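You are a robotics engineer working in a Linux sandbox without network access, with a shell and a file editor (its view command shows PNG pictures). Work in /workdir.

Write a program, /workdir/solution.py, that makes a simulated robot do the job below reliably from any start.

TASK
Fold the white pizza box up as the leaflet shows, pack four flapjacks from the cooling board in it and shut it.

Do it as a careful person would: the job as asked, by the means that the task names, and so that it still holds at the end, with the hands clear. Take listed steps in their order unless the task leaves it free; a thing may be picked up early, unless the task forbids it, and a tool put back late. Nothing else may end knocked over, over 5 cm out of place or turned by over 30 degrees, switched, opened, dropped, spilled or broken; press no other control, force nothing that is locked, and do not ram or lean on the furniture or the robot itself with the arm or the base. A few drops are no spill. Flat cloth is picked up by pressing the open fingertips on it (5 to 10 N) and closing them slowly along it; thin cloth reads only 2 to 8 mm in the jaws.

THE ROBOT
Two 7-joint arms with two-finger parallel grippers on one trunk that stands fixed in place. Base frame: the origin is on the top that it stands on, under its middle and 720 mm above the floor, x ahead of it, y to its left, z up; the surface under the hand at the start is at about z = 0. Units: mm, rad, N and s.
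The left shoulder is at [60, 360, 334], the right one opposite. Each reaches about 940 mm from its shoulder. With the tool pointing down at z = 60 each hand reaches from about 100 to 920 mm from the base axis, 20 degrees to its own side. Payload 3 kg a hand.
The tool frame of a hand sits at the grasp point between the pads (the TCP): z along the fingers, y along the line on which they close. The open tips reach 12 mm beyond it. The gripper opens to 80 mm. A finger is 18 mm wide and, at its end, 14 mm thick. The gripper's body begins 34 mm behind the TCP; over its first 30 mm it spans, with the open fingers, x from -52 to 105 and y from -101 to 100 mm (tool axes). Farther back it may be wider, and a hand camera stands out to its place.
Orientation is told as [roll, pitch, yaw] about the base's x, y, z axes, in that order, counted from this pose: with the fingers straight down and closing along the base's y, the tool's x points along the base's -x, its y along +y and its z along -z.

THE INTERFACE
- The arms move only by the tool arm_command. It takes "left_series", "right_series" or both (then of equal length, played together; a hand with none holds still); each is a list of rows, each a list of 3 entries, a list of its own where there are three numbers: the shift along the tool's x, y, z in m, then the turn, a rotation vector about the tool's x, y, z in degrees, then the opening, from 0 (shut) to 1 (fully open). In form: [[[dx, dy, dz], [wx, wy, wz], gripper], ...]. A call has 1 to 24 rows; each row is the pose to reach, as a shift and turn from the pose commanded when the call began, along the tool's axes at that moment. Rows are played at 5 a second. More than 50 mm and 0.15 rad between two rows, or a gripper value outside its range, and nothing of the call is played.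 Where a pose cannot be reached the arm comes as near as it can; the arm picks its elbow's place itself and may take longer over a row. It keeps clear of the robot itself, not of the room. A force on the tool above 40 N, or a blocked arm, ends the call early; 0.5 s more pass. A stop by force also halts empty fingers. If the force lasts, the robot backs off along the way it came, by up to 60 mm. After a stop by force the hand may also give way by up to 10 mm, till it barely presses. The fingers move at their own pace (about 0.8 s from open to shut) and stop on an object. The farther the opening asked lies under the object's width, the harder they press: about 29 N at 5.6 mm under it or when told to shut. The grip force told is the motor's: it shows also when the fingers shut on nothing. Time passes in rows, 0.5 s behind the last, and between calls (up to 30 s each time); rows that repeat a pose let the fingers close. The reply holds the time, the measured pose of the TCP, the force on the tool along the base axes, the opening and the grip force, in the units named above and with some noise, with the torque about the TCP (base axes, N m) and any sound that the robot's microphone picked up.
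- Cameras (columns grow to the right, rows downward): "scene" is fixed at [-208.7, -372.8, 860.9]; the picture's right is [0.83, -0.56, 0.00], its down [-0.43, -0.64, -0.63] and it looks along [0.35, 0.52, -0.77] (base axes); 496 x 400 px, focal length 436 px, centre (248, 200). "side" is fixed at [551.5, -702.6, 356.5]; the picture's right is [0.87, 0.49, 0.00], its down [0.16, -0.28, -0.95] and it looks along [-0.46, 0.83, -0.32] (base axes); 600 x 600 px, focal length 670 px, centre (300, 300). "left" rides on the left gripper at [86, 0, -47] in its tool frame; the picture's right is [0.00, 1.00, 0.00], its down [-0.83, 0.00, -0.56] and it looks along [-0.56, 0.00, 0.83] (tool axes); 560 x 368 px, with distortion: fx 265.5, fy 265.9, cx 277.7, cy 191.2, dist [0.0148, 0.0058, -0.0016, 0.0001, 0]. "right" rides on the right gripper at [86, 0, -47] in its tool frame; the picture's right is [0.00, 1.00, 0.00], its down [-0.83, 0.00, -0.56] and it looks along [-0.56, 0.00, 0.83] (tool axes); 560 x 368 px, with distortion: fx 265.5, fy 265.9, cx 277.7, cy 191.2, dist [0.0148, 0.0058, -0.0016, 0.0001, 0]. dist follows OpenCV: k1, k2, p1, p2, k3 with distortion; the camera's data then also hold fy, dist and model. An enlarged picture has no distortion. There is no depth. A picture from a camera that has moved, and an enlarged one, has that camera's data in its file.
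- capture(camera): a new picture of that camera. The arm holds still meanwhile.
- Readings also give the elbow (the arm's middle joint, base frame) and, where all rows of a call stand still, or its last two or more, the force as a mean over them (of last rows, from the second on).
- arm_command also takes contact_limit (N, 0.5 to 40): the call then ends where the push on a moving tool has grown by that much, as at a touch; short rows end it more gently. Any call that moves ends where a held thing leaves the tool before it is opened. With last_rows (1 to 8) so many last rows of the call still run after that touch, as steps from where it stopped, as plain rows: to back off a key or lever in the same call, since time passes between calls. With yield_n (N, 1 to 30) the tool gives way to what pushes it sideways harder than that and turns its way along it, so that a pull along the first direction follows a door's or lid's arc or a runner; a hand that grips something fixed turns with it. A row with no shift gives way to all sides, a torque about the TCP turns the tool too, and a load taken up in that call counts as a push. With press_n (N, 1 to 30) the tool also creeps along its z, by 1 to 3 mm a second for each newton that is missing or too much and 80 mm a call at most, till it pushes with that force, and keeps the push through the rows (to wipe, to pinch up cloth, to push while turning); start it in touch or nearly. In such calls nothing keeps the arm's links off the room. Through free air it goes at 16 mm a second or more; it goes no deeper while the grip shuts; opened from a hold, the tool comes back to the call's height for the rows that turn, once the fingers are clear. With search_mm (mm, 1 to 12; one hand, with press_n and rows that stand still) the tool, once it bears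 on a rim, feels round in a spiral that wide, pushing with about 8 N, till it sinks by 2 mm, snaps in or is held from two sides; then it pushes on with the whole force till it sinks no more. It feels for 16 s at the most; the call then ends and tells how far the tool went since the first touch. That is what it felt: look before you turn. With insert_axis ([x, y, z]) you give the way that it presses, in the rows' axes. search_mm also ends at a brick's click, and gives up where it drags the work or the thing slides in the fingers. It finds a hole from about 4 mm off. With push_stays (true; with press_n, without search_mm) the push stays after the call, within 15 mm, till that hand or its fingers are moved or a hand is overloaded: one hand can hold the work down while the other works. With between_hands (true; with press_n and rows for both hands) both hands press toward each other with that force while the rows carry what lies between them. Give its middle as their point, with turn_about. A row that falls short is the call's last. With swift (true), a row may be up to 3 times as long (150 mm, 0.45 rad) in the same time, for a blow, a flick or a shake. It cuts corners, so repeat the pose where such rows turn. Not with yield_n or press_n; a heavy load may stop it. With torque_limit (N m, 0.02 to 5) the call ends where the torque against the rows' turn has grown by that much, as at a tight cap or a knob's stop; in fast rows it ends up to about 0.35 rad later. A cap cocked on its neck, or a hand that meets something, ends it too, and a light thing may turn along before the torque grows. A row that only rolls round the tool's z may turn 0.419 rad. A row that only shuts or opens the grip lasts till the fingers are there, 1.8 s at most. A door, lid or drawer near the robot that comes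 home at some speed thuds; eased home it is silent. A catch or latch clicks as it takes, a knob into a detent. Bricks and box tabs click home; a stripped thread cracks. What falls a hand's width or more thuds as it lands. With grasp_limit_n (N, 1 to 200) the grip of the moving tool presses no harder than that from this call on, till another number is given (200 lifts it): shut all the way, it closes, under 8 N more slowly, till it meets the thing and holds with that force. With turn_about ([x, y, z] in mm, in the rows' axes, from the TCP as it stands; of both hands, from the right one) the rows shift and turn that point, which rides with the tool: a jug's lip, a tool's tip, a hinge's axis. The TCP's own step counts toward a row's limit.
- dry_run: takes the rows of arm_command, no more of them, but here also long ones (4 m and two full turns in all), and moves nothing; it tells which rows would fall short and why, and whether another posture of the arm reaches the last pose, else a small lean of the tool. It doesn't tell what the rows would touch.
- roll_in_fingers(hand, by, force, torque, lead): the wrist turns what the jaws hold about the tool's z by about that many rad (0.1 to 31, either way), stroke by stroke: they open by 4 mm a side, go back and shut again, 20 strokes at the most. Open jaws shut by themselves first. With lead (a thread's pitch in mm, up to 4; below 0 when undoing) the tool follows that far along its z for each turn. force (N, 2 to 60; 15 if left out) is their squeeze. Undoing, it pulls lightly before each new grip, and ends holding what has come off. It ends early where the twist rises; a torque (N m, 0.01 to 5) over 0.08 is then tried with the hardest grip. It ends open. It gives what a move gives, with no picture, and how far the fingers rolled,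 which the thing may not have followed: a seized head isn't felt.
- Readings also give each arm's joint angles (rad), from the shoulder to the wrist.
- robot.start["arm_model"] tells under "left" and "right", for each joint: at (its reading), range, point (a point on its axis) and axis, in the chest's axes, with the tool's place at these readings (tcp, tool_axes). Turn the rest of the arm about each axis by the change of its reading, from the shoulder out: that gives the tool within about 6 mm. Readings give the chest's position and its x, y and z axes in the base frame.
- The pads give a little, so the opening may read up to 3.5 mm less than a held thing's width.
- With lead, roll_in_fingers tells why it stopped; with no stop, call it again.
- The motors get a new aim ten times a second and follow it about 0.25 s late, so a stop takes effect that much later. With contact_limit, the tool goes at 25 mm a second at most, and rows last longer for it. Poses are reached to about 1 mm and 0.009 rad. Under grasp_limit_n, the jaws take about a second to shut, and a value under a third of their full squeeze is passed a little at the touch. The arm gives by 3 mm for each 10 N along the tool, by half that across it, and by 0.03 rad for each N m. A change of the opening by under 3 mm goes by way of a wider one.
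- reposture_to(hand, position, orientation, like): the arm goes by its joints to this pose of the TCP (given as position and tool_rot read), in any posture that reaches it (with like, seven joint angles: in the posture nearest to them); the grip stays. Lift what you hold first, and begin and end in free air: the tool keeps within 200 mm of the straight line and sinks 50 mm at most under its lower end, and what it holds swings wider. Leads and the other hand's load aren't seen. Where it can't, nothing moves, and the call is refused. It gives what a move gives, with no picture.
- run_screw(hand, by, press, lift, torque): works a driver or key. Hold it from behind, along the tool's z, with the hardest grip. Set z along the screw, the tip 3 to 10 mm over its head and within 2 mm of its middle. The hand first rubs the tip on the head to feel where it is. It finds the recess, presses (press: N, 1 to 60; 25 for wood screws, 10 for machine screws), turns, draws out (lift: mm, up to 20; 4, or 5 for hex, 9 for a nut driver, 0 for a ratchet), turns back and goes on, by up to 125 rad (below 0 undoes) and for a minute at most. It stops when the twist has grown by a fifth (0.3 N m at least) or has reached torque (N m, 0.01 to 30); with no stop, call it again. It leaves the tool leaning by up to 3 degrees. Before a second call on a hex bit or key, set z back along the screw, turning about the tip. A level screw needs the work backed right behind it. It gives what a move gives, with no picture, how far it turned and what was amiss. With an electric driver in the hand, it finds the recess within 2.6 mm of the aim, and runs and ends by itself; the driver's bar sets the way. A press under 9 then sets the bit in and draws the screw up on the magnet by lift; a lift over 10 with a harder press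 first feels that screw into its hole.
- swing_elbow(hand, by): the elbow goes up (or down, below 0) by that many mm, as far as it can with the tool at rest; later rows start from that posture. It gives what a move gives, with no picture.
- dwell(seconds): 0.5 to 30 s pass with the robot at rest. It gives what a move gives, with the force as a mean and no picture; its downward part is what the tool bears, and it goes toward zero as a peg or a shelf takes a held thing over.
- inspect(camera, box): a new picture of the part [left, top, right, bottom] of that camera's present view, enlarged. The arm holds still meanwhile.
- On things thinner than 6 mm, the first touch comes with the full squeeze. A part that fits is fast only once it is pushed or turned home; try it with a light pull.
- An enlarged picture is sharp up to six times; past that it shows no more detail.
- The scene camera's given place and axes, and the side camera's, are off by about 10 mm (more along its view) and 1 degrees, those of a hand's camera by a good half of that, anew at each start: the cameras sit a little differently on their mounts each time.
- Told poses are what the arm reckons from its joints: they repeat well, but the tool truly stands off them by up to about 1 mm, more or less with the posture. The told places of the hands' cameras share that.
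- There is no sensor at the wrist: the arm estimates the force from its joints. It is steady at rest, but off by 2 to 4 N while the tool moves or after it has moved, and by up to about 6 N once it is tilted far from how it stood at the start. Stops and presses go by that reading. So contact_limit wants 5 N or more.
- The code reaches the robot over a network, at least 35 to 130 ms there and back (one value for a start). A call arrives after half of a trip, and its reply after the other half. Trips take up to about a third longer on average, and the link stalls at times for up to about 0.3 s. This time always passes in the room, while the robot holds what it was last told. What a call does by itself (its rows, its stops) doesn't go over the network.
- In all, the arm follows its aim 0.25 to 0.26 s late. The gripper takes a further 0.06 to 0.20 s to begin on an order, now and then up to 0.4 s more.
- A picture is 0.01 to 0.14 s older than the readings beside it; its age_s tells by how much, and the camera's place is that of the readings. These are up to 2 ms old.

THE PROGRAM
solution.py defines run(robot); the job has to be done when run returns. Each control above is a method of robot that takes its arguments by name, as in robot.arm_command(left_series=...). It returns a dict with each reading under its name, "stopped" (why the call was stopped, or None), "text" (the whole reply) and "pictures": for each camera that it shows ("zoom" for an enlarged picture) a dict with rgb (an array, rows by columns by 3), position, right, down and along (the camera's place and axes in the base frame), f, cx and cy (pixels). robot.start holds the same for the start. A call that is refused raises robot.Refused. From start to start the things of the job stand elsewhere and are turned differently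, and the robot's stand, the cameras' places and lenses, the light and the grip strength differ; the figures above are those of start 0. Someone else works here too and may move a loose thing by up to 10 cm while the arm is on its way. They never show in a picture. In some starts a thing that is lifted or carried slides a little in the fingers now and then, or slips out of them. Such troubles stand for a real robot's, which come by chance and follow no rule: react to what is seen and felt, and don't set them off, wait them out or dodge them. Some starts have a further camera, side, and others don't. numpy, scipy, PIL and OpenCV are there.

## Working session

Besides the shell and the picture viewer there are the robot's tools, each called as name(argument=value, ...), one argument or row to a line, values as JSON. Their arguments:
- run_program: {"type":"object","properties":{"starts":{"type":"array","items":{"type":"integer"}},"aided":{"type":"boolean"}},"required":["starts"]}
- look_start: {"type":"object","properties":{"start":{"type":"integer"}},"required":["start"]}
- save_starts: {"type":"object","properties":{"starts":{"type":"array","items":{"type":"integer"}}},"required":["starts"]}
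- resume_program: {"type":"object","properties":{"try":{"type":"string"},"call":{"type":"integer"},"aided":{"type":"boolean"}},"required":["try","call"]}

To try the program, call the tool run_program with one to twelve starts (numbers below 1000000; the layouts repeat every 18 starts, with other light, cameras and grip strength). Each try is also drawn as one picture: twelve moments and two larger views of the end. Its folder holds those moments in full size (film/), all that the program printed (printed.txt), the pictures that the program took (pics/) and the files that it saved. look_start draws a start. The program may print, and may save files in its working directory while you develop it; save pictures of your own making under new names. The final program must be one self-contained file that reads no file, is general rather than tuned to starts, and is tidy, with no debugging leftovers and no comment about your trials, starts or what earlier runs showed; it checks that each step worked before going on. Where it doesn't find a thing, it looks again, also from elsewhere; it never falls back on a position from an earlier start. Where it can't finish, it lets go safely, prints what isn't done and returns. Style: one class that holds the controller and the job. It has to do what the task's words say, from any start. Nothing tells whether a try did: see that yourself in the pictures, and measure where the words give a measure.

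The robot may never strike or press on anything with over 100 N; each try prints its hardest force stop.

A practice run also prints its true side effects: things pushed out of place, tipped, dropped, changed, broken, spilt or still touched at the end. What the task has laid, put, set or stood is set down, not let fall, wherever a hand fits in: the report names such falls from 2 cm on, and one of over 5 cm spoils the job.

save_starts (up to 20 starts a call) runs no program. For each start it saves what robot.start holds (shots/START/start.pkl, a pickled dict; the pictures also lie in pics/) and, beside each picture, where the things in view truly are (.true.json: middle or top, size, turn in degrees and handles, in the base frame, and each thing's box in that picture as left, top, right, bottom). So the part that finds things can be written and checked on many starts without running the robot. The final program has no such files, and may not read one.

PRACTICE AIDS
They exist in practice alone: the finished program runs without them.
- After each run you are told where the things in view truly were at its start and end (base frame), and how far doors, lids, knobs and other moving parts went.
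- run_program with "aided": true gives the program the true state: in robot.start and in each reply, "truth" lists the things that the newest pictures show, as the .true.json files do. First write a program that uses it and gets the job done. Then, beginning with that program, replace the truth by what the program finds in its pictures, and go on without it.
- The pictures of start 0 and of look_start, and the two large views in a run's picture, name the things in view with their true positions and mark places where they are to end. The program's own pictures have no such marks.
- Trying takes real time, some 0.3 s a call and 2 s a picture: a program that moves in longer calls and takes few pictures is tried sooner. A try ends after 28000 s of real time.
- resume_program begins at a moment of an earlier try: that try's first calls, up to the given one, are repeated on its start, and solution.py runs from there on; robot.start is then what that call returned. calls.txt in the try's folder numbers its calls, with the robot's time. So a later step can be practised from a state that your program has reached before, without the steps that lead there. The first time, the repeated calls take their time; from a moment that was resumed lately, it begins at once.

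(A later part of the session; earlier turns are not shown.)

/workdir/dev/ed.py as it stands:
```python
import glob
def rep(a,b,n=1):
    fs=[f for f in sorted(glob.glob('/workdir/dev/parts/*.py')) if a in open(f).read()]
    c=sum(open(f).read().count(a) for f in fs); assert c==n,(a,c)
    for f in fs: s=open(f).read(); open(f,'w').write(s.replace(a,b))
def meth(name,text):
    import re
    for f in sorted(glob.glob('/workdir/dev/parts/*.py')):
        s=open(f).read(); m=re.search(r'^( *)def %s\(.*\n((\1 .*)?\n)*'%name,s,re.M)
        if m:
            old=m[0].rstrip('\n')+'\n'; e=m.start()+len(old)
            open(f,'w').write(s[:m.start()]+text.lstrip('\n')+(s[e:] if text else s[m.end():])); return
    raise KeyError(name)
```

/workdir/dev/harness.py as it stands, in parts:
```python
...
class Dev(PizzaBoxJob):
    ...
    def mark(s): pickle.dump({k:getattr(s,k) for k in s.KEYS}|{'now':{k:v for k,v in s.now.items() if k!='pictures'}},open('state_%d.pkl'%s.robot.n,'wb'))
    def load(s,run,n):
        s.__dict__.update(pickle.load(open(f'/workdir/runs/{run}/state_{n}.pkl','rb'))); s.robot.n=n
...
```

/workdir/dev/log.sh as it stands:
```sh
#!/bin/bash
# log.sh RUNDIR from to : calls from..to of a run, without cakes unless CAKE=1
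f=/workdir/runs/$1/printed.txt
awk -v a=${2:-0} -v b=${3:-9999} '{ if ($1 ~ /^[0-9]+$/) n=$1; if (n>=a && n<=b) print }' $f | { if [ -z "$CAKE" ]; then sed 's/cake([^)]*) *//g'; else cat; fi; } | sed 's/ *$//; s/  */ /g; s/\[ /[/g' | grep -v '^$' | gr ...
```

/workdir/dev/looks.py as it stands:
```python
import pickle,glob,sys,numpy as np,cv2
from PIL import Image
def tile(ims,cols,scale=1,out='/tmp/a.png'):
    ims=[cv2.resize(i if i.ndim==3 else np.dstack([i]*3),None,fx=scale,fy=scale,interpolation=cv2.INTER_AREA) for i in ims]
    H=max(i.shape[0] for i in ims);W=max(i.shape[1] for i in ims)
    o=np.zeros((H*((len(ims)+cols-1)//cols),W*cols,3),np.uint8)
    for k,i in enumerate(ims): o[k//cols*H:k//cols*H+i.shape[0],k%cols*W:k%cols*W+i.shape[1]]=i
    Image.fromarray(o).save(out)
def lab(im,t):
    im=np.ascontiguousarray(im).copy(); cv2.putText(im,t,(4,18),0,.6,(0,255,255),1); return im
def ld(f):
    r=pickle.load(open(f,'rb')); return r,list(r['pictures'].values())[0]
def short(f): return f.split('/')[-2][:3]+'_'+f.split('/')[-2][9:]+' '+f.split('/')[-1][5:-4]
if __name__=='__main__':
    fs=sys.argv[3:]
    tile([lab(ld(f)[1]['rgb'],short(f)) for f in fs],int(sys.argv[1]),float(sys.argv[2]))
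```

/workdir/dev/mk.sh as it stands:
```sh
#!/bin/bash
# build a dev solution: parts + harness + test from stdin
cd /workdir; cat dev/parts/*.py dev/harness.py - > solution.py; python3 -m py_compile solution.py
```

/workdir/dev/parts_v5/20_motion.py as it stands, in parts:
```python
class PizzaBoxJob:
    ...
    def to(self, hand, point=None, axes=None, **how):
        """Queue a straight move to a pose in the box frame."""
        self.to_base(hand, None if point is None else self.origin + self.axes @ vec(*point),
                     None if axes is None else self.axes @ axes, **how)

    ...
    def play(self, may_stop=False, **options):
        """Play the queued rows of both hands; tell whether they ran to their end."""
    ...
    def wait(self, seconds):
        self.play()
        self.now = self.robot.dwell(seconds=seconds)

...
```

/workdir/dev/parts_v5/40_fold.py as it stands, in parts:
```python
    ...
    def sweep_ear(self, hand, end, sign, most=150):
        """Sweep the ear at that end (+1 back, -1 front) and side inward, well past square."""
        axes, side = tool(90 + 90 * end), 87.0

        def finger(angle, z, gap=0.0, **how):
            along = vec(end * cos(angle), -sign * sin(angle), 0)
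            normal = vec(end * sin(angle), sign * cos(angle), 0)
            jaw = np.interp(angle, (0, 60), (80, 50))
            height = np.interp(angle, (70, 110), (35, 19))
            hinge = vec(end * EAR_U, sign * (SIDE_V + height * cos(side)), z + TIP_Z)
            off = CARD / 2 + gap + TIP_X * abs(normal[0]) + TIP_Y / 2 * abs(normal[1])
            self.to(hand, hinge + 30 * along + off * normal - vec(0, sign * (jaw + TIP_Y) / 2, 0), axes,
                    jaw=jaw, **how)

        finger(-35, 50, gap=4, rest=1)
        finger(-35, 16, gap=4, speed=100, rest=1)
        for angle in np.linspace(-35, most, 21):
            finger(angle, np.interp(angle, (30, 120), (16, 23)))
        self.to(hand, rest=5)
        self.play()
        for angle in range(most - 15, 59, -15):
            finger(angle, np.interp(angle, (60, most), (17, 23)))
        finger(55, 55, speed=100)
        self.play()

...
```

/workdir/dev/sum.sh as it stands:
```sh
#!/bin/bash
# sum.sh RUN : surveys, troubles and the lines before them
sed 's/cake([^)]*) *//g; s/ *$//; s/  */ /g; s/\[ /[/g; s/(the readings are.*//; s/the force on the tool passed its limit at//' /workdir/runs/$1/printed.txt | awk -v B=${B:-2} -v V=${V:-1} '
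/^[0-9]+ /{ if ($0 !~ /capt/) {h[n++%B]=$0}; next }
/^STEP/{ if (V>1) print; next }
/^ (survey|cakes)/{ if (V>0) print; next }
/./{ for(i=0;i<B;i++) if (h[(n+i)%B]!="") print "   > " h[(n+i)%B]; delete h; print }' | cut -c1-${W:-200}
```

```bash
cd /workdir/dev; W=200 ./log.sh 092_start35 127 150; echo; n=$(grep "STEP 5" ../runs/092_start33/printed.txt | awk '{print $NF}'); W=200 ./log.sh 092_start33 $n $((n+17)); echo;  W=200 ./log.sh 092_start31 264 312
```

```text
127 click_tabs repo t277 R[110. -90.6 110.1] F[0 0 -1] w0.0
128 fold_front t280 L[-78.1 44.4 24. ] F[0 -1 -1] w16.4 wt=87
STEP 5 stand the lid up after call 128
129 grip_front t280 L[-78.1 44.4 24. ] F[0 -1 -1] w9.4 iw=94
130 stand_lid t282 R[200.5 -130.4 109.9] F[0 -1 1] w0.0
131 slide_box t283 L[-77.9 44.2 23.8] F[1 -3 1] w9.4 BOX(311,-98,2 y0 t0)
132 raise_lid t285 R[240.9 -128.4 20.1] F[0 -4 1] w0.0
133 raise_lid t287 L[-83.2 43.6 23.8] F[0 -1 0] w9.4 BOX(308,-99,17 y0 t11) bw~10
134 raise_lid t288 R[241.7 -100.4 20.2] F[1 -3 1] w0.0
135 raise_lid t290 L[-77.7 44. 24.1] F[-1 -1 0] w9.4 BOX(312,-97,4 y1 t1) bw~7 l=4
136 raise_lid t291 L[-77.8 44.2 24.3] F[-1 0 0] w9.4 R[230.4 -100.7 62.1] F[0 -2 0] w0.0 BOX(317,-97,6 y1 t2) bw~16 l=11 rlw=1
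137 raise_lid t293 L[-77.9 43.9 24.2] F[-2 0 2] w9.6 R[198.4 -100.6 107.8] F[2 -2 -1] w0.0 BOX(324,-98,7 y1 t3) bw~25 l=28 rlw=2
138 raise_lid t294 L[-78.5 44. 24.4] F[-3 0 3] w9.6 R[151.8 -100.9 138.2] F[1 -4 -1] w0.0 BOX(331,-98,9 y1 t4) bw~30 l=50 rbe=82
139 raise_lid t296 L[-78.8 43.8 24.4] F[-2 1 5] w9.4 R[96.6 -100.5 147.8] F[2 -2 -1] w0.0 BOX(337,-99,7 y0 t3) l=77
140 raise_lid t297 L[-78.5 44.3 24.4] F[-2 1 1] w9.4 R[54.7 -100.9 138.8] F[0 -3 2] w0.0 BOX(343,-99,5 y0 t2) l=98
141 raise_lid dwel t308 L[-78.6 44. 24.4] F[-2 0 1] w9.4 R[53.9 -100.4 138.9] F[0 -4 1] w0.0 bw~27 l=99 ls=90
142 raise_lid t310 R[198.2 -135.1 109.3] F[0 -1 1] w0.0 BOX(344,-98,2 y0 t0) bw~6 l=53 rlw=0
143 stand_lid t311 R[199.6 -119.8 260. ] F[0 -1 0] w80.1
144 stand_lid repo t312 R[204.8 -45.1 275.4] F[1 -2 0] w80.1
STEP 6 turn the right wing in after call 145
146 grip_front t313 L[-78.4 43.9 24.3] F[1 -1 0] w9.4
147 slide_box t315 L[-78.2 43.8 24. ] F[1 0 0] w9.4 BOX(313,-131,2 y-5 t0)
148 turn_wing t318 R[154.2 -94.6 155.5] F[1 -1 -2] w20.3
149 turn_wing t319 R[154.2 -94.6 155.5] F[1 -2 -2] w0.0
turn the right wing in: the right hand doesn't hold the wing: its jaws read 0.0 mm
150 back_off t321 R[154.2 -94.6 155.5] F[1 -1 -2] w40.0

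129 fold_front t288 L[-78.2 44.7 24.5] F[3 1 1] w16.2
STEP 5 stand the lid up after call 129
130 grip_front t289 L[-78.1 44.6 24.4] F[3 1 1] w9.2 BOX(323,-113,2 y1 t0)
131 stand_lid t290 R[200. -130.2 110.1] F[1 1 -1] w0.0
132 slide_box t291 L[-78.2 44.1 24.2] F[3 0 2] w9.2 BOX(311,-99,2 y0 t0)
133 raise_lid t293 R[241.5 -129.2 20. ] F[1 0 -1] w0.0
134 raise_lid t295 L[-83.1 43.8 24.4] F[3 1 1] w9.2 BOX(309,-100,18 y0 t12) bw~10
135 raise_lid t297 R[241.4 -99.8 20.2] F[1 0 -1] w0.0
136 raise_lid t298 L[-77.8 44.3 24.4] F[3 1 1] w9.2 BOX(312,-98,4 y1 t2) bw~9 fw=90 l=5
137 raise_lid t300 L[-78.1 44. 24.4] F[2 1 2] w9.2 R[230.2 -100.8 61.3] F[1 -1 -2] w0.0 BOX(316,-98,6 y1 t3) bw~17 l=11 rlw=1
138 raise_lid t301 L[-78.5 44.1 24.7] F[0 2 4] w9.2 R[198.7 -100.9 108. ] F[2 -1 -4] w0.0 BOX(324,-98,7 y1 t3) bw~31 l=20 rlw=2 rs=89
139 raise_lid t303 L[-78.7 44.6 24.4] F[-1 2 6] w9.2 R[152.1 -100.7 138.3] F[3 -2 -2] w0.0 BOX(331,-97,6 y1 t3) bw~54 l=19 rbe=86
140 raise_lid t304 L[-78.4 43.9 24.6] F[0 4 5] w9.2 R[96.5 -101. 148.3] F[3 -2 -1] w0.0 BOX(339,-98,5 y1 t2) bw~79 l=17 rbe=88
141 raise_lid t306 L[-78.6 44.2 24.4] F[-1 3 2] w9.2 R[54.1 -100.9 138.6] F[4 -2 -1] w0.0 BOX(343,-99,4 y0 t1) bw~92 l=24 rbe=90
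142 raise_lid dwel t316 L[-78.3 43.8 24.6] F[-1 4 1] w9.2 R[54.1 -100.7 138.7] F[3 -2 -1] w0.0
143 raise_lid t318 R[198.4 -135.2 109. ] F[2 1 -2] w0.0 BOX(344,-99,2 y0 t0) bw~45 fw=89 l=10
144 stand_lid t320 R[199.4 -119.2 259.6] F[1 0 -2] w80.1 lbe=85
145 stand_lid repo t321 R[205. -45. 275.1] F[1 0 -1] w80.1
STEP 6 turn the right wing in after call 146

 survey at [343.3 -104.7 0.3] moved [0.3 0.2 -0. ] share 0.91 err [1.3 0.3 0.3]
 cakes in [36.6 28.9 1.6] [37.2 -32.5 0.2] [-35.8 30.2 0. ] [-36.2 -29.9 1.2]
STEP 14 lift the lid after call 264
265 fetch_left repo t535 L[160.1 723.9 400.2] F[-1 1 -1] w24.1
266 fetch_left t539 L[-92.7 235.1 260.4] F[0 0 0] w24.1
267 grip_front t540 R[60. -110. 230.4] F[0 0 0] w80.0
268 grip_front t542 L[-78. 44.4 109.8] F[1 2 -1] w24.1
269 grip_front repo t544 L[-77.8 43.6 90.1] F[0 1 -1] w24.1
270 grip_front t545 L[-78.2 44.3 38.9] F[1 2 -1] w24.1
271 grip_front t546 L[-78.3 44.4 38.9] F[0 2 0] w8.8 BOX(344,-106,2 y0 t0) iw=96
272 slide_box t550 L[-78.2 44.2 39.1] F[-1 2 -1] w8.8 BOX(223,-135,2 y0 t0)
273 push_lid_up t551 R[130.4 -59.7 260. ] F[1 -2 -1] w0.0
274 push_lid_up repo t553 R[210.5 -29.2 249.8] F[0 0 2] w0.0
275 push_lid_up t558 R[82.4 -14.5 184.2] F[2 -2 0] w0.0 bw~62 l=41
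276 push_lid_up t559 R[39.6 -14.4 174.7] F[3 -2 1] w0.0 bw~72 l=46 lf=54
277 push_lid_up dwel t570 L[-78.1 44.2 39.1] F[-1 2 -2] w8.8 R[39.4 -14.8 174.9] F[2 -1 1] w0.0
278 push_lid_up t573 R[243.5 -14.6 259. ] F[0 -2 -1] w0.0 bw=36 lbe=83
279 lift_lid t576 R[220.5 -129.3 279.8] F[1 0 -1] w0.0
280 grip_front t576 L[-77.9 44.2 39.1] F[0 1 -1] w8.8
281 slide_box t580 L[-78.1 44. 39.1] F[-1 0 0] w8.8 BOX(366,-170,2 y0 t0)
282 survey t584 L[-114.9 300.5 259.9] F[0 2 -3] w23.8 l=24 rbe=82 wt=83
283 survey t585 R[10.2 25.6 204.9] F[2 -3 1] w80.0
284 survey repo t586 R[9.9 25.5 205. ] F[1 0 0] w80.0
 survey at [367.2 -169.9 0.1] moved [2.2 0.1 0.1] share 0.92 err [1.2 0.1 0.1]
STEP 15 lower the lid with its wings inside after call 285
286 draw_lid_do t588 R[60.1 -110.6 239.9] F[0 0 1] w0.0
287 draw_lid_do t589 L[-77.8 179.9 259.4] F[-1 0 0] w23.8 R[196.8 -116.1 222.2] F[-1 -1 -1] w0.0
288 draw_lid_do repo t590 R[196.9 -115.7 212.4] F[1 -3 0] w0.0
289 draw_lid_do t592 L[192.1 119. 222.5] F[-1 0 -2] w0.0
290 draw_lid_do repo t593 L[191.7 118.9 212.2] F[-2 1 -1] w0.0
291 draw_lid_do t598 L[97.4 99. 177.6] F[0 0 -1] w0.0 R[103.2 -96.1 177.5] F[2 -2 0] w0.0 bw=56 l=33 lbe=86 rbe=86
292 draw_lid_do t599 L[93. 89. 177.5] F[1 6 0] w0.0 R[97.8 -85.6 177.5] F[-1 -8 -1] w0.0 l=34 llw=85 rlw=82
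293 draw_lid_do t600 L[85. 89.2 177.2] F[0 7 0] w0.0 R[89.7 -85.6 177.4] F[2 -7 -1] w0.0 bw=58 l=35 rlw=84
294 draw_lid_do t601 L[51.2 89. 172.7] F[1 6 0] w0.0 R[57.9 -85.6 172.3] F[2 -6 0] w0.0 BOX(359,-170,2 y1 t0) bw=63 l=40
295 draw_lid_do t603 L[22.8 88.7 161.7] F[1 5 0] w0.0 R[29. -85.3 160.7] F[1 -6 0] w0.0 bw=67 l=48 lbe=87 rbe=87 rlw=86
296 draw_lid_do t604 L[0.5 88.7 146.1] F[0 5 0] w0.0 R[7.2 -85.1 144.4] F[3 -6 0] w0.0 bw~69 l=57
297 draw_lid_do t608 L[-31.6 87.1 102.2] F[-2 5 3] w0.0 R[-23.4 -83.7 99.6] F[1 -5 3] w0.0 bw~76 l=67 llw=93 ls=92 rbe=116 rlw=92 rs=92
298 draw_lid_do t609 L[-36.8 88.6 90.5] F[-1 4 2] w0.0 R[-28.4 -84.3 86.5] F[1 -4 3] w0.1 BOX(359,-170,2 y-2 t0) bw~78 llw=88 ls=90 rlw=90 stopped in row 4 (right hand): the force on the tool passed i
lower the lid with its wings inside: the left and right hand was held up: stopped in row 4 (right hand): the force on the tool passed its limit at 40 N (the readings are from after the stop); the comm
299 back_off t611 R[-28.7 -84.4 86.1] F[-1 -5 3] w0.1 rbe=113
300 back_off t612 L[-37. 88.5 90.1] F[-1 3 0] w0.0 rbe=110
301 back_off t615 R[-9.1 -134.3 186.2] F[1 0 -1] w0.0 lbe=89 rlw=88
302 back_off t618 L[-16.8 137.8 190.1] F[1 0 -1] w0.0 BOX(359,-172,2 y-2 t0) rbe=89 rs=91
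303 survey t620 L[-117. 299.4 260.6] F[-2 2 -1] w0.0
304 survey t623 R[10.3 24.5 204.8] F[1 0 -1] w80.0
305 survey repo t624 R[9.6 25. 205.2] F[3 -1 0] w80.0
307 survey t626 R[49.6 49.6 290.1] F[0 -2 0] w80.0
308 survey repo t627 R[49.6 49.7 290. ] F[0 -2 1] w80.0
310 survey t628 R[-19.9 9.8 329.9] F[2 0 0] w80.0
311 survey repo t629 R[-19.9 10. 329.6] F[2 -2 0] w80.0
lower the lid with its wings inside: the box is not in sight
```

```bash
cd /workdir/dev; cat > ang.py <<'E'
"""ang.py RUN fn : true angles at the calls of that function"""
import sys,pickle,re,numpy as np,glob
def angles(r):
    T={t['name'][16:]:t for t in r.get('truth') or [] if 'pizza' in t['name']}
    o={''.join(w[0] for w in k.split()):t['now'] for k,t in T.items() if 'now' in t}
    if 'lid' in T and 'bw' not in o:
        d=np.array(T['lid']['centre'])-T['lid']['pivot']; b=np.degrees(np.arctan2(d[2],d[0]))%360; o['bw']=(b if b<270 else b-360)-T['lid']['now']
    return o
def calls(run):
    H=pickle.load(open(f'{run}/hist.pkl','rb')); L=[l.split() for l in open(f'{run}/printed.txt') if re.match(r'\d+ ',l)]
    n0=int(L[0][0]); return [(int(l[0]),l[1],H[int(l[0])-n0]) for l in L]
if __name__=='__main__':
  keys=sys.argv[3].split(',')
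  for run in sorted(sum([glob.glob(f'/workdir/runs/{p}') for p in sys.argv[1].split(',')],[])):
    s=[]
    for n,f,r in calls(run):
        if f==sys.argv[2]:
            a=angles(r); s.append('/'.join('%.0f'%a[k] if k in a else '-' for k in keys))
    print(run[14:],*s)
E
python3 ang.py '092_*,087_*,085_*' raise_lid bw,l | cut -d' ' -f1,5-; python3 ang.py '092_*,087_*,085_*' push_lid_up bw,l;  python3 ang.py '092_*,087_*,085_*' raise_lid lbe,rbe,ls,rs | cut -d' ' -f1,2,6-9
```

```text
085_start18 7/5 17/11 32/20 56/18 80/16 91/24 91/24 45/10
085_start19 7/5 17/11 31/20 55/19 79/17 92/24 92/25 44/10
085_start20
085_start21
085_start22 8/5 17/11 33/18 56/17 80/15 92/24 92/24 44/10
085_start23
085_start24 8/5 16/11 33/17 57/16 82/14 92/24 92/25 45/10
085_start25 7/4 17/11 31/19 56/18 79/15 92/24 92/24 45/10
087_start19 7/4 17/11 26/26 33/46 56/46 76/45 79/42 39/21
087_start20 11/7 17/11 28/24 39/39 63/37 84/35 86/32 42/16
087_start21
087_start23
087_start25 7/4 17/11 31/20 54/18 79/16 92/24 92/24 45/10
087_start27 7/5 17/11 31/20 54/18 78/16 91/24 91/24 44/10
087_start30 11/7 17/12 33/18 57/17 81/14 92/24 92/24 45/10
087_start34 7/5 17/11 31/19 55/18 80/16 92/24 91/24 45/10
092_start21 11/7 18/12 31/20 55/18 79/16 92/25 92/26 45/11
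092_start23 8/4 17/11 34/17 58/16 80/13 92/24 92/24 45/10
092_start31 8/5 17/11 24/30 31/49 52/51 72/51 73/49 35/24
092_start32 8/6 17/11 32/20 55/18 80/16 92/24 92/24 45/10
092_start33 9/5 17/11 31/20 54/19 79/17 92/24 92/25 45/10
092_start35 7/4 16/11 25/28 30/50 31/77 29/98 27/99 6/53
092_start36 9/5 17/11 35/15 59/14 83/11 92/25 91/26 44/11
092_start37 8/5 16/11 29/24 43/34 68/31 87/30 89/28 43/13
092_start38 7/4 17/11 31/21 55/19 79/17 92/25 92/25 44/11
092_start39 6/4 16/11 27/24 45/30 70/29 89/28 90/26 44/12
092_start40 7/5 17/11 32/19 56/17 79/15 92/24 92/25 45/10
092_start41 8/5 17/11 29/23 39/38 62/37 84/35 86/32 42/16
085_start18 29/- -/- 82/17 91/24 91/24 46/-
085_start19
085_start20
085_start21
085_start22 30/- -/- 82/16 91/23 91/23 46/-
085_start23
085_start24 29/- -/- 82/17 90/23 90/23 46/-
085_start25 29/- -/- 82/16 91/23 91/23 46/-
087_start19 25/- -/- 67/35 77/39 77/39 39/-
087_start20 26/- -/- 74/27 84/31 85/31 43/-
087_start21
087_start23
087_start25 29/- -/- 82/16 91/23 91/23 46/-
087_start27 29/- -/- 82/16 91/23 91/23 46/-
087_start30 29/- -/- 82/17 91/23 91/23 46/-
087_start34 29/- 29/- 82/17 91/23 91/23 46/-
092_start21 28/- -/- 81/18 91/24 91/24 46/-
092_start23 29/- -/- 82/17 91/24 91/24 46/-
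092_start31 22/- -/- 62/41 72/46 72/46 36/-
092_start32 29/- -/- 82/17 91/23 91/23 46/-
092_start33 29/- -/- 81/17 90/23 90/23 46/-
092_start35
092_start36 28/- -/- 81/18 91/24 91/24 46/-
092_start37 26/- -/- 78/22 88/26 89/26 45/-
092_start38 28/- -/- 81/18 91/24 91/24 46/-
092_start39 28/- -/- 79/20 91/24 91/24 46/-
092_start40 28/- -/- 82/17 91/23 91/23 46/-
092_start41 27/- -/- 74/26 85/30 86/30 43/-
085_start18 -/-/89/90 -/-/89/90 -/-/89/89 -/86/89/- -/88/89/-
085_start19 -/-/89/90 -/-/89/90 -/-/89/89 -/86/89/- -/88/89/-
085_start20
085_start21
085_start22 -/-/90/90 -/-/90/90 -/-/90/89 -/86/90/- -/88/90/-
085_start23
085_start24 -/-/89/90 -/-/89/90 -/-/89/89 -/86/89/- -/88/89/-
085_start25 -/-/90/90 -/-/90/90 -/-/90/89 -/86/90/- -/88/90/-
087_start19 -/-/90/90 -/-/90/90 -/-/90/90 -/83/89/- -/86/89/-
087_start20 -/-/90/90 -/-/90/90 -/-/90/89 -/83/89/- -/87/89/-
087_start21
087_start23
087_start25 -/-/90/90 -/-/90/90 -/-/90/89 -/86/90/- -/88/90/-
087_start27 -/-/89/90 -/-/89/90 -/-/89/89 -/86/89/- -/88/89/-
087_start30 -/-/89/90 -/-/89/90 -/-/89/89 -/86/89/- -/88/89/-
087_start34 -/-/90/90 -/-/90/90 -/-/90/89 -/86/90/- -/88/90/-
092_start21 -/-/88/90 -/-/88/90 -/-/88/89 -/86/88/- -/88/89/-
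092_start23 -/-/89/90 -/-/89/90 -/-/89/89 -/86/89/- -/88/89/-
092_start31 -/-/89/90 -/-/89/90 -/-/89/89 -/80/89/- -/85/89/-
092_start32 -/-/89/90 -/-/89/90 -/-/89/88 -/86/89/- -/88/89/-
092_start33 -/-/89/90 -/-/89/90 -/-/89/89 -/86/89/- -/88/89/-
092_start35 -/-/90/90 -/-/90/90 -/-/90/90 -/82/90/- -/83/90/-
092_start36 -/-/89/90 -/-/89/90 -/-/89/89 -/86/89/- -/89/89/-
092_start37 -/-/89/90 -/-/89/90 -/-/89/89 -/84/89/- -/87/89/-
092_start38 -/-/89/90 -/-/89/90 -/-/89/89 -/86/89/- -/88/89/-
092_start39 -/-/90/90 -/-/90/90 -/-/90/89 -/85/89/- -/88/89/-
092_start40 -/-/89/90 -/-/89/90 -/-/89/89 -/86/89/- -/88/89/-
092_start41 -/-/89/90 -/-/89/90 -/-/89/89 -/83/89/- -/87/89/-
```

```bash
cd /workdir/dev; python3 looks.py 2 1.3 ../runs/092_start35/look_145* ../runs/092_start33/look_146* ../runs/092_start31/look_306* ../runs/092_start31/look_285*; ls ../start0/pics; ls ../runs/092_start35/film
```

```text
000_left.json
000_left.png
000_right.json
000_right.png
000_scene.json
000_scene.png
000_side.json
000_side.png
00_0s.png
01_26s.png
02_45s.png
03_80s.png
04_97s.png
05_133s.png
06_157s.png
07_197s.png
08_234s.png
09_293s.png
10_346s.png
11_410s.png
```

View /tmp/a.png

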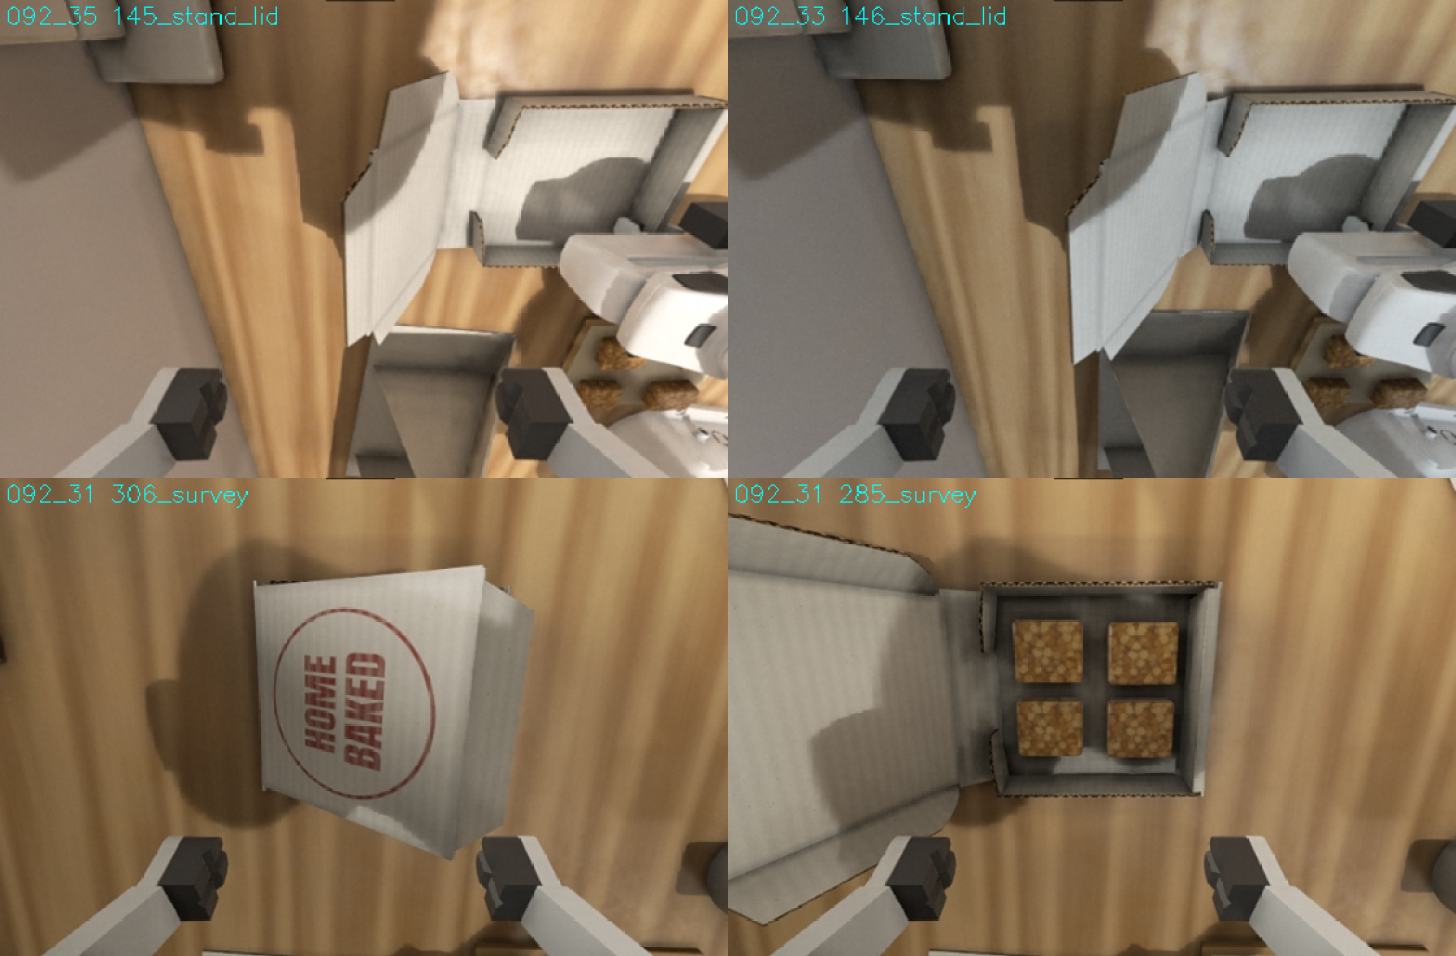

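```bash
cd /workdir/dev; cat > /tmp/q.py <<'E'
import sys; sys.path.insert(0,'/workdir/dev')
from ang import *
for run in sorted(glob.glob('/workdir/runs/092_*')+glob.glob('/workdir/runs/087_*')+glob.glob('/workdir/runs/085_*')):
    C=calls(run); st={}; R=[c for c in C if c[1]=='raise_lid']
    if not R: continue
    for n,f,r in C:
        if n>R[0][0]: break
        st.update(angles(r))
    print(run[14:],'lbe %.1f rbe %.1f ls %.1f rs %.1f'%tuple(st[k] for k in('lbe','rbe','ls','rs')),'lid',*['%.0f'%angles(c[2])['l'] for c in R[5:8]], [ {k:v for k,v in angles(c[2]).items() if k in('lbe','rbe','ls','rs')} for c in R[5:6]])
E
python3 /tmp/q.py; W=200 ./log.sh 092_start35 66 93
```

```text
085_start18 lbe 81.7 rbe 79.0 ls 89.0 rs 90.0 lid 20 18 16 [{'ls': 89.0, 'rs': 88.6}]
085_start19 lbe 80.9 rbe 79.8 ls 89.0 rs 89.9 lid 20 19 17 [{'ls': 88.9, 'rs': 88.9}]
085_start22 lbe 82.3 rbe 79.3 ls 89.5 rs 89.9 lid 18 17 15 [{'ls': 89.5, 'rs': 88.6}]
085_start24 lbe 82.9 rbe 79.7 ls 88.6 rs 90.0 lid 17 16 14 [{'ls': 88.6, 'rs': 88.8}]
085_start25 lbe 82.2 rbe 79.8 ls 89.8 rs 90.2 lid 19 18 15 [{'ls': 89.7, 'rs': 89.0}]
087_start19 lbe 80.3 rbe 80.9 ls 89.6 rs 89.9 lid 26 46 46 [{'ls': 89.5, 'rs': 89.8}]
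087_start20 lbe 80.9 rbe 79.3 ls 89.5 rs 90.1 lid 24 39 37 [{'ls': 89.5, 'rs': 89.1}]
087_start25 lbe 81.7 rbe 80.2 ls 89.6 rs 90.1 lid 20 18 16 [{'ls': 89.5, 'rs': 89.2}]
087_start27 lbe 81.4 rbe 80.3 ls 89.3 rs 90.0 lid 20 18 16 [{'ls': 89.2, 'rs': 89.1}]
087_start30 lbe 83.4 rbe 79.1 ls 89.2 rs 89.9 lid 18 17 14 [{'ls': 89.2, 'rs': 88.6}]
087_start34 lbe 82.5 rbe 79.0 ls 89.7 rs 90.1 lid 19 18 16 [{'ls': 89.7, 'rs': 88.6}]
092_start21 lbe 82.0 rbe 79.0 ls 88.5 rs 90.0 lid 20 18 16 [{'ls': 88.5, 'rs': 88.6}]
092_start23 lbe 82.0 rbe 79.3 ls 89.0 rs 90.2 lid 17 16 13 [{'ls': 89.0, 'rs': 88.7}]
092_start31 lbe 81.1 rbe 77.6 ls 88.7 rs 89.9 lid 30 49 51 [{'ls': 88.7, 'rs': 89.2}]
092_start32 lbe 82.5 rbe 78.8 ls 89.0 rs 89.9 lid 20 18 16 [{'ls': 89.0, 'rs': 88.5}]
092_start33 lbe 81.6 rbe 79.1 ls 89.2 rs 89.8 lid 20 19 17 [{'ls': 89.2, 'rs': 88.7}]
092_start35 lbe 80.6 rbe 80.5 ls 89.9 rs 90.4 lid 28 50 77 [{'ls': 89.9, 'rs': 90.0}]
092_start36 lbe 81.8 rbe 79.7 ls 88.7 rs 90.1 lid 15 14 11 [{'ls': 88.7, 'rs': 88.8}]
092_start37 lbe 80.9 rbe 79.3 ls 89.4 rs 90.0 lid 24 34 31 [{'ls': 89.4, 'rs': 89.1}]
092_start38 lbe 81.1 rbe 80.2 ls 89.2 rs 90.1 lid 21 19 17 [{'ls': 89.2, 'rs': 89.2}]
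092_start39 lbe 81.0 rbe 80.0 ls 89.6 rs 90.1 lid 24 30 29 [{'ls': 89.6, 'rs': 89.4}]
092_start40 lbe 81.2 rbe 79.7 ls 89.1 rs 90.1 lid 19 17 15 [{'ls': 89.0, 'rs': 88.9}]
092_start41 lbe 80.9 rbe 78.5 ls 89.1 rs 90.0 lid 23 38 37 [{'ls': 89.1, 'rs': 88.8}]
66 hold t147 L[-99.8 -0.5 16.3] F[0 0 8] w64.0
67 hold t149 L[-99.8 -0.5 16.1] F[-1 2 14] w64.0
68 sweep_ear t154 R[78.6 12.7 34.6] F[2 0 1] w50.7 lbe=113
69 sweep_ear t157 R[58.6 20.3 34.9] F[1 -1 0] w50.7 lbe=150 ls=84
70 sweep_ear t159 R[105.8 27.5 66.7] F[0 0 -1] w52.8 lbe=81
71 sweep_ear t165 R[77.8 -12.8 34.9] F[1 -2 -1] w50.4 rbe=115 rs=88
72 sweep_ear t167 R[58.4 -19.7 35.3] F[1 1 0] w50.4 rbe=151 rs=87
73 sweep_ear t170 R[105.3 -27.5 66.8] F[0 0 0] w52.5 rbe=81 rs=85
74 let_go t171 L[-99.9 0.1 69.8] F[1 0 -1] w64.0
75 fold_ears t172 R[159.7 0.4 90.1] F[1 -1 -1] w52.5
76 fold_ears repo t173 R[159.5 0.4 80.2] F[1 0 0] w52.5
77 hold t175 R[159.9 0. 15.1] F[-2 -2 9] w64.5
78 hold t177 R[160. 0. 15.] F[-4 -4 14] w64.5
79 fold_ears t178 L[-100.2 0.3 90.7] F[0 0 -2] w64.0
80 fold_ears repo t179 L[-100.3 -0.4 80.3] F[1 -1 1] w64.0
81 sweep_ear t184 L[-73.6 13.4 35. ] F[-4 -1 0] w50.7 lfe=120
82 sweep_ear t186 L[-58.6 20.2 34.9] F[-2 -3 0] w50.7 lfe=149 ls=86
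83 sweep_ear t189 L[-106.2 27.6 66.8] F[0 0 -1] w53.0 lfe=80
84 sweep_ear t194 L[-78.4 -13. 34.7] F[-3 0 -1] w49.7 rfe=110
85 sweep_ear t197 L[-58.6 -19.9 35.2] F[-1 1 1] w49.4 rfe=149 rs=87
86 sweep_ear t200 L[-105.7 -27.7 66.8] F[-1 -1 1] w52.0 rfe=80
87 let_go t201 R[160.2 -0.1 79.8] F[1 0 -1] w64.5
88 survey t204 L[-67.6 247.2 259.3] F[0 -1 0] w52.0 ls=85 rs=85
89 survey t207 R[110.3 -40.4 160.3] F[1 -1 -1] w64.5
90 survey repo t208 R[119.7 20. 229.6] F[1 0 -1] w64.5
91 survey t210 R[9.2 24.7 204.8] F[2 0 0] w80.1
92 survey repo t210 R[10. 25.2 205. ] F[0 0 0] w80.1
 survey at [320.6 -116.5 0.8] moved [0.1 -0.3 -0. ] share 0.96 err [-1.4 -0.5 0.2]
STEP 4 roll the front wall and click its tabs after call 93
```

```bash
cd /workdir/dev; grep "STEP 3" ../runs/092_start35/printed.txt ../runs/092_start31/printed.txt; cat > /tmp/e.py <<'E'
from ed import *
rep('''        self.to(hand, rest=5)
        self.play()
        for angle in range(most - 15, 59, -15):''','''        # A back ear that springs back far would wedge the back wall, so its crease gets time to set.
        self.wait(12 if end > 0 else 1)
        for angle in range(most - 15, 59, -15):''')
E
PYTHONPATH=. python3 /tmp/e.py
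cat > rs.sh <<'E'
#!/bin/bash
# rs.sh RUN first last [extra python] : build a test that resumes RUN at that step; prints the call
n=$(grep "^STEP $2 " /workdir/runs/$1/printed.txt | head -1 | awk '{print $NF}')
/workdir/dev/mk.sh <<F
def test(j):
    j.load('$1',$n); $4
    j.run($2,$3); j.mark(); $5
F
echo call $n
E
chmod +x rs.sh; ./rs.sh 092_start35 3 6
```

```text
../runs/092_start35/printed.txt:STEP 3 turn the ears in after call 61
../runs/092_start31/printed.txt:STEP 3 turn the ears in after call 61
call 61
```

resume_program(
  try="092_start35",
  call=61,
  aided=true,
)

```text
start 35: the program ran to its end; ended at 336 s after 89 calls; force stops 0; side effects: bake box front is still touched; bake box inner is still touched; picture: runs/093_start35/film.png
truly, at the start (base frame, mm): white pizza box middle [223.0, -135.0, 2.0], turned -89.0 degrees; flapjack middle [202.0, 134.0, 19.0], turned -83.0 degrees; white pizza box inside top [225.0, -135.0, 3.0], turned -89.0 degrees; flapjack middle [98.0, 134.0, 19.0], turned -87.0 degrees; flapjack middle [98.0, 226.0, 19.0], turned -84.0 degrees; flapjack middle [202.0, 226.0, 19.0], turned -91.0 degrees; leaflet middle [457.0, 317.0, 133.0], turned -97.0 degrees; white pizza box lid flap middle [510.0, -130.0, 2.0], turned to 0.0 degrees (shut 90.0, open 0.0); white pizza box right lid wing middle [423.0, -218.0, 2.0], turned to 0.0 degrees (shut 90.0, open 0.0); white pizza box lid middle [419.0, -132.0, 2.0], turned to 0.0 degrees (shut 90.0, open 0.0); white pizza box left lid wing middle [421.0, -45.0, 2.0], turned to 0.0 degrees (shut 90.0, open 0.0); white pizza box back wall middle [324.0, -133.0, 2.0], turned to -0.0 degrees (shut 90.0, open 0.0); white pizza box right back ear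 middle [324.0, -228.0, 2.0], turned to 0.0 degrees (shut 90.0, open 0.0); white pizza box left back ear middle [321.0, -38.0, 2.0], turned to 0.0 degrees (shut 90.0, open 0.0)
truly, at the end (base frame, mm): white pizza box middle [343.0, -98.0, 2.0], turned -90.0 degrees; flapjack middle [202.0, 134.0, 19.0], turned -83.0 degrees; white pizza box inside top [345.0, -98.0, 4.0], turned -90.0 degrees; flapjack middle [98.0, 134.0, 19.0], turned -87.0 degrees; flapjack middle [98.0, 226.0, 19.0], turned -84.0 degrees; flapjack middle [202.0, 226.0, 19.0], turned -91.0 degrees; white pizza box left front ear middle [265.0, -45.0, 21.0], turned to 89.5 degrees (shut 90.0, open 0.0); white pizza box inner wall middle [268.0, -98.0, 22.0], turned to 94.5 degrees (shut 90.0, open 0.0); white pizza box front wall middle [262.0, -98.0, 22.0], turned to 89.6 degrees (shut 90.0, open 0.0); white pizza box wall top middle [265.0, -98.0, 41.0], turned to 86.2 degrees (shut 90.0, open 0.0); white pizza box left side middle [344.0, -21.0, 21.0], turned to 89.5 degrees (shut 90.0, open 0.0); white pizza box right front ear middle [265.0, -151.0, 22.0], turned to 89.5 degrees (shut 90.0, open 0.0); white pizza box lid flap middle [550.0, -96.0, 165.0], turned to 0.0 degrees (shut 90.0, open 0.0); white pizza box right side middle [343.0, -174.0, 23.0], turned to 89.9 degrees (shut 90.0, open 0.0); white pizza box left back ear middle [422.0, -43.0, 21.0], turned to 89.7 degrees (shut 90.0, open 0.0); white pizza box back wall middle [439.0, -98.0, 16.0], turned to 44.3 degrees (shut 90.0, open 0.0)
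truly, parts that move: white pizza box lid flap turns from 90 (shut) to 0 (open) degrees: 0 at the start, 0 to 0 on the way, 0 at the end; white pizza box right lid wing turns from 90 (shut) to 0 (open) degrees: 0 at the start, 0 to 2.4 on the way, 1.4 at the end; white pizza box lid turns from 90 (shut) to 0 (open) degrees: 0 at the start, -0.5 to 24.4 on the way, 10 at the end; white pizza box left lid wing turns from 90 (shut) to 0 (open) degrees: 0 at the start, 0 to 0.1 on the way, 0.1 at the end; white pizza box back wall turns from 90 (shut) to 0 (open) degrees: -0 at the start, -0.6 to 44.3 on the way, 44.3 at the end; white pizza box right back ear turns from 90 (shut) to 0 (open) degrees: 0 at the start, -46.2 to 149.8 on the way, 90.1 at the end; white pizza box left back ear turns from 90 (shut) to 0 (open) degrees: 0 at the start, -37.4 to 150.6 on the way, 89.7 at the end; white pizza box left side turns from 90 (shut) to 0 (open) degrees: 0 at the start, -0.1 to 148.5 on the way, 89.5 at the end
```

```bash
cd /workdir/dev; python3 ang.py '093_*' sweep_ear lbe,rbe,ls,rs;  python3 ang.py '093_*' raise_lid bw,l,lbe,rbe; V=0 ./sum.sh 093_start35; python3 ang.py '092_*' draw_lid_do bw,l | cut -d' ' -f1,7-; python3 ang.py '092_*' draw_lid_do lbe,rbe | cut -d' ' -f1,11-
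```

```text
093_start35 114/-24/89/90 151/-24/86/90 150/-24/86/90 90/-24/84/- 90/114/84/90 90/150/84/87 90/150/84/86 90/89/-/85 90/89/-/- 90/-/86/- 90/-/86/- 90/89/-/- -/89/-/- -/-/-/88 -/-/-/86 -/89/-/-
093_start35 0/0/-/- 10/-0/-/- 10/-0/-/- 6/4/-/- 17/11/-/- 37/12/-/- 60/12/-/- 83/10/-/89 92/24/-/90 92/24/-/90 45/10/-/-
092_start21 71/15 70/16 72/17 82/20 90/24 91/34 91/58 91/70 91/70 91/70
092_start23 72/14 72/15 74/16 83/19 91/23 91/35 91/59 91/71 91/71 91/71
092_start31 56/33 56/34 58/35 63/40 67/48 69/57 76/67 78/67
092_start32 71/14 70/15 72/16 81/19 88/23 91/33 90/57 91/67 91/67 91/67
092_start33 71/15 70/16 73/16 82/19 90/22 91/34 91/57 91/69 91/69 91/69
092_start35
092_start36 71/15 70/16 72/17 82/20 90/23 91/34 88/61 90/70 90/70 90/70
092_start37 67/18 67/19 68/20 77/23 84/28 88/36 89/58 90/68 90/68 90/68
092_start38 70/15 69/16 72/16 81/19 88/23 91/32 90/56 91/67 91/67 91/67
092_start39 69/16 69/16 71/17 79/21 86/26 88/35 90/56 91/68 91/68 91/68
092_start40 71/14 71/15 74/15 82/18 89/23 91/34 90/58 91/69 91/69 91/69
092_start41 64/22 64/23 66/24 73/28 80/33 83/41 83/64 85/75 85/74 84/74
092_start21 90/90 90/90 -/- -/- -/- 90/90
092_start23 90/90 90/90 -/- -/- -/- 90/90
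092_start31 87/87 87/87 -/116 -/116
092_start32 89/89 90/90 -/- -/- -/- -/90
092_start33 90/90 90/90 -/- -/- -/- 90/90
092_start35
092_start36 90/90 90/90 -/- -/- -/- 90/90
092_start37 89/89 89/89 -/- -/- -/- -/90
092_start38 89/89 90/90 -/- -/- -/- -/90
092_start39 89/89 89/89 -/- -/- -/- -/90
092_start40 89/89 90/90 -/- -/- -/- 90/90
092_start41 88/88 89/89 -/- -/- -/- 89/89
```

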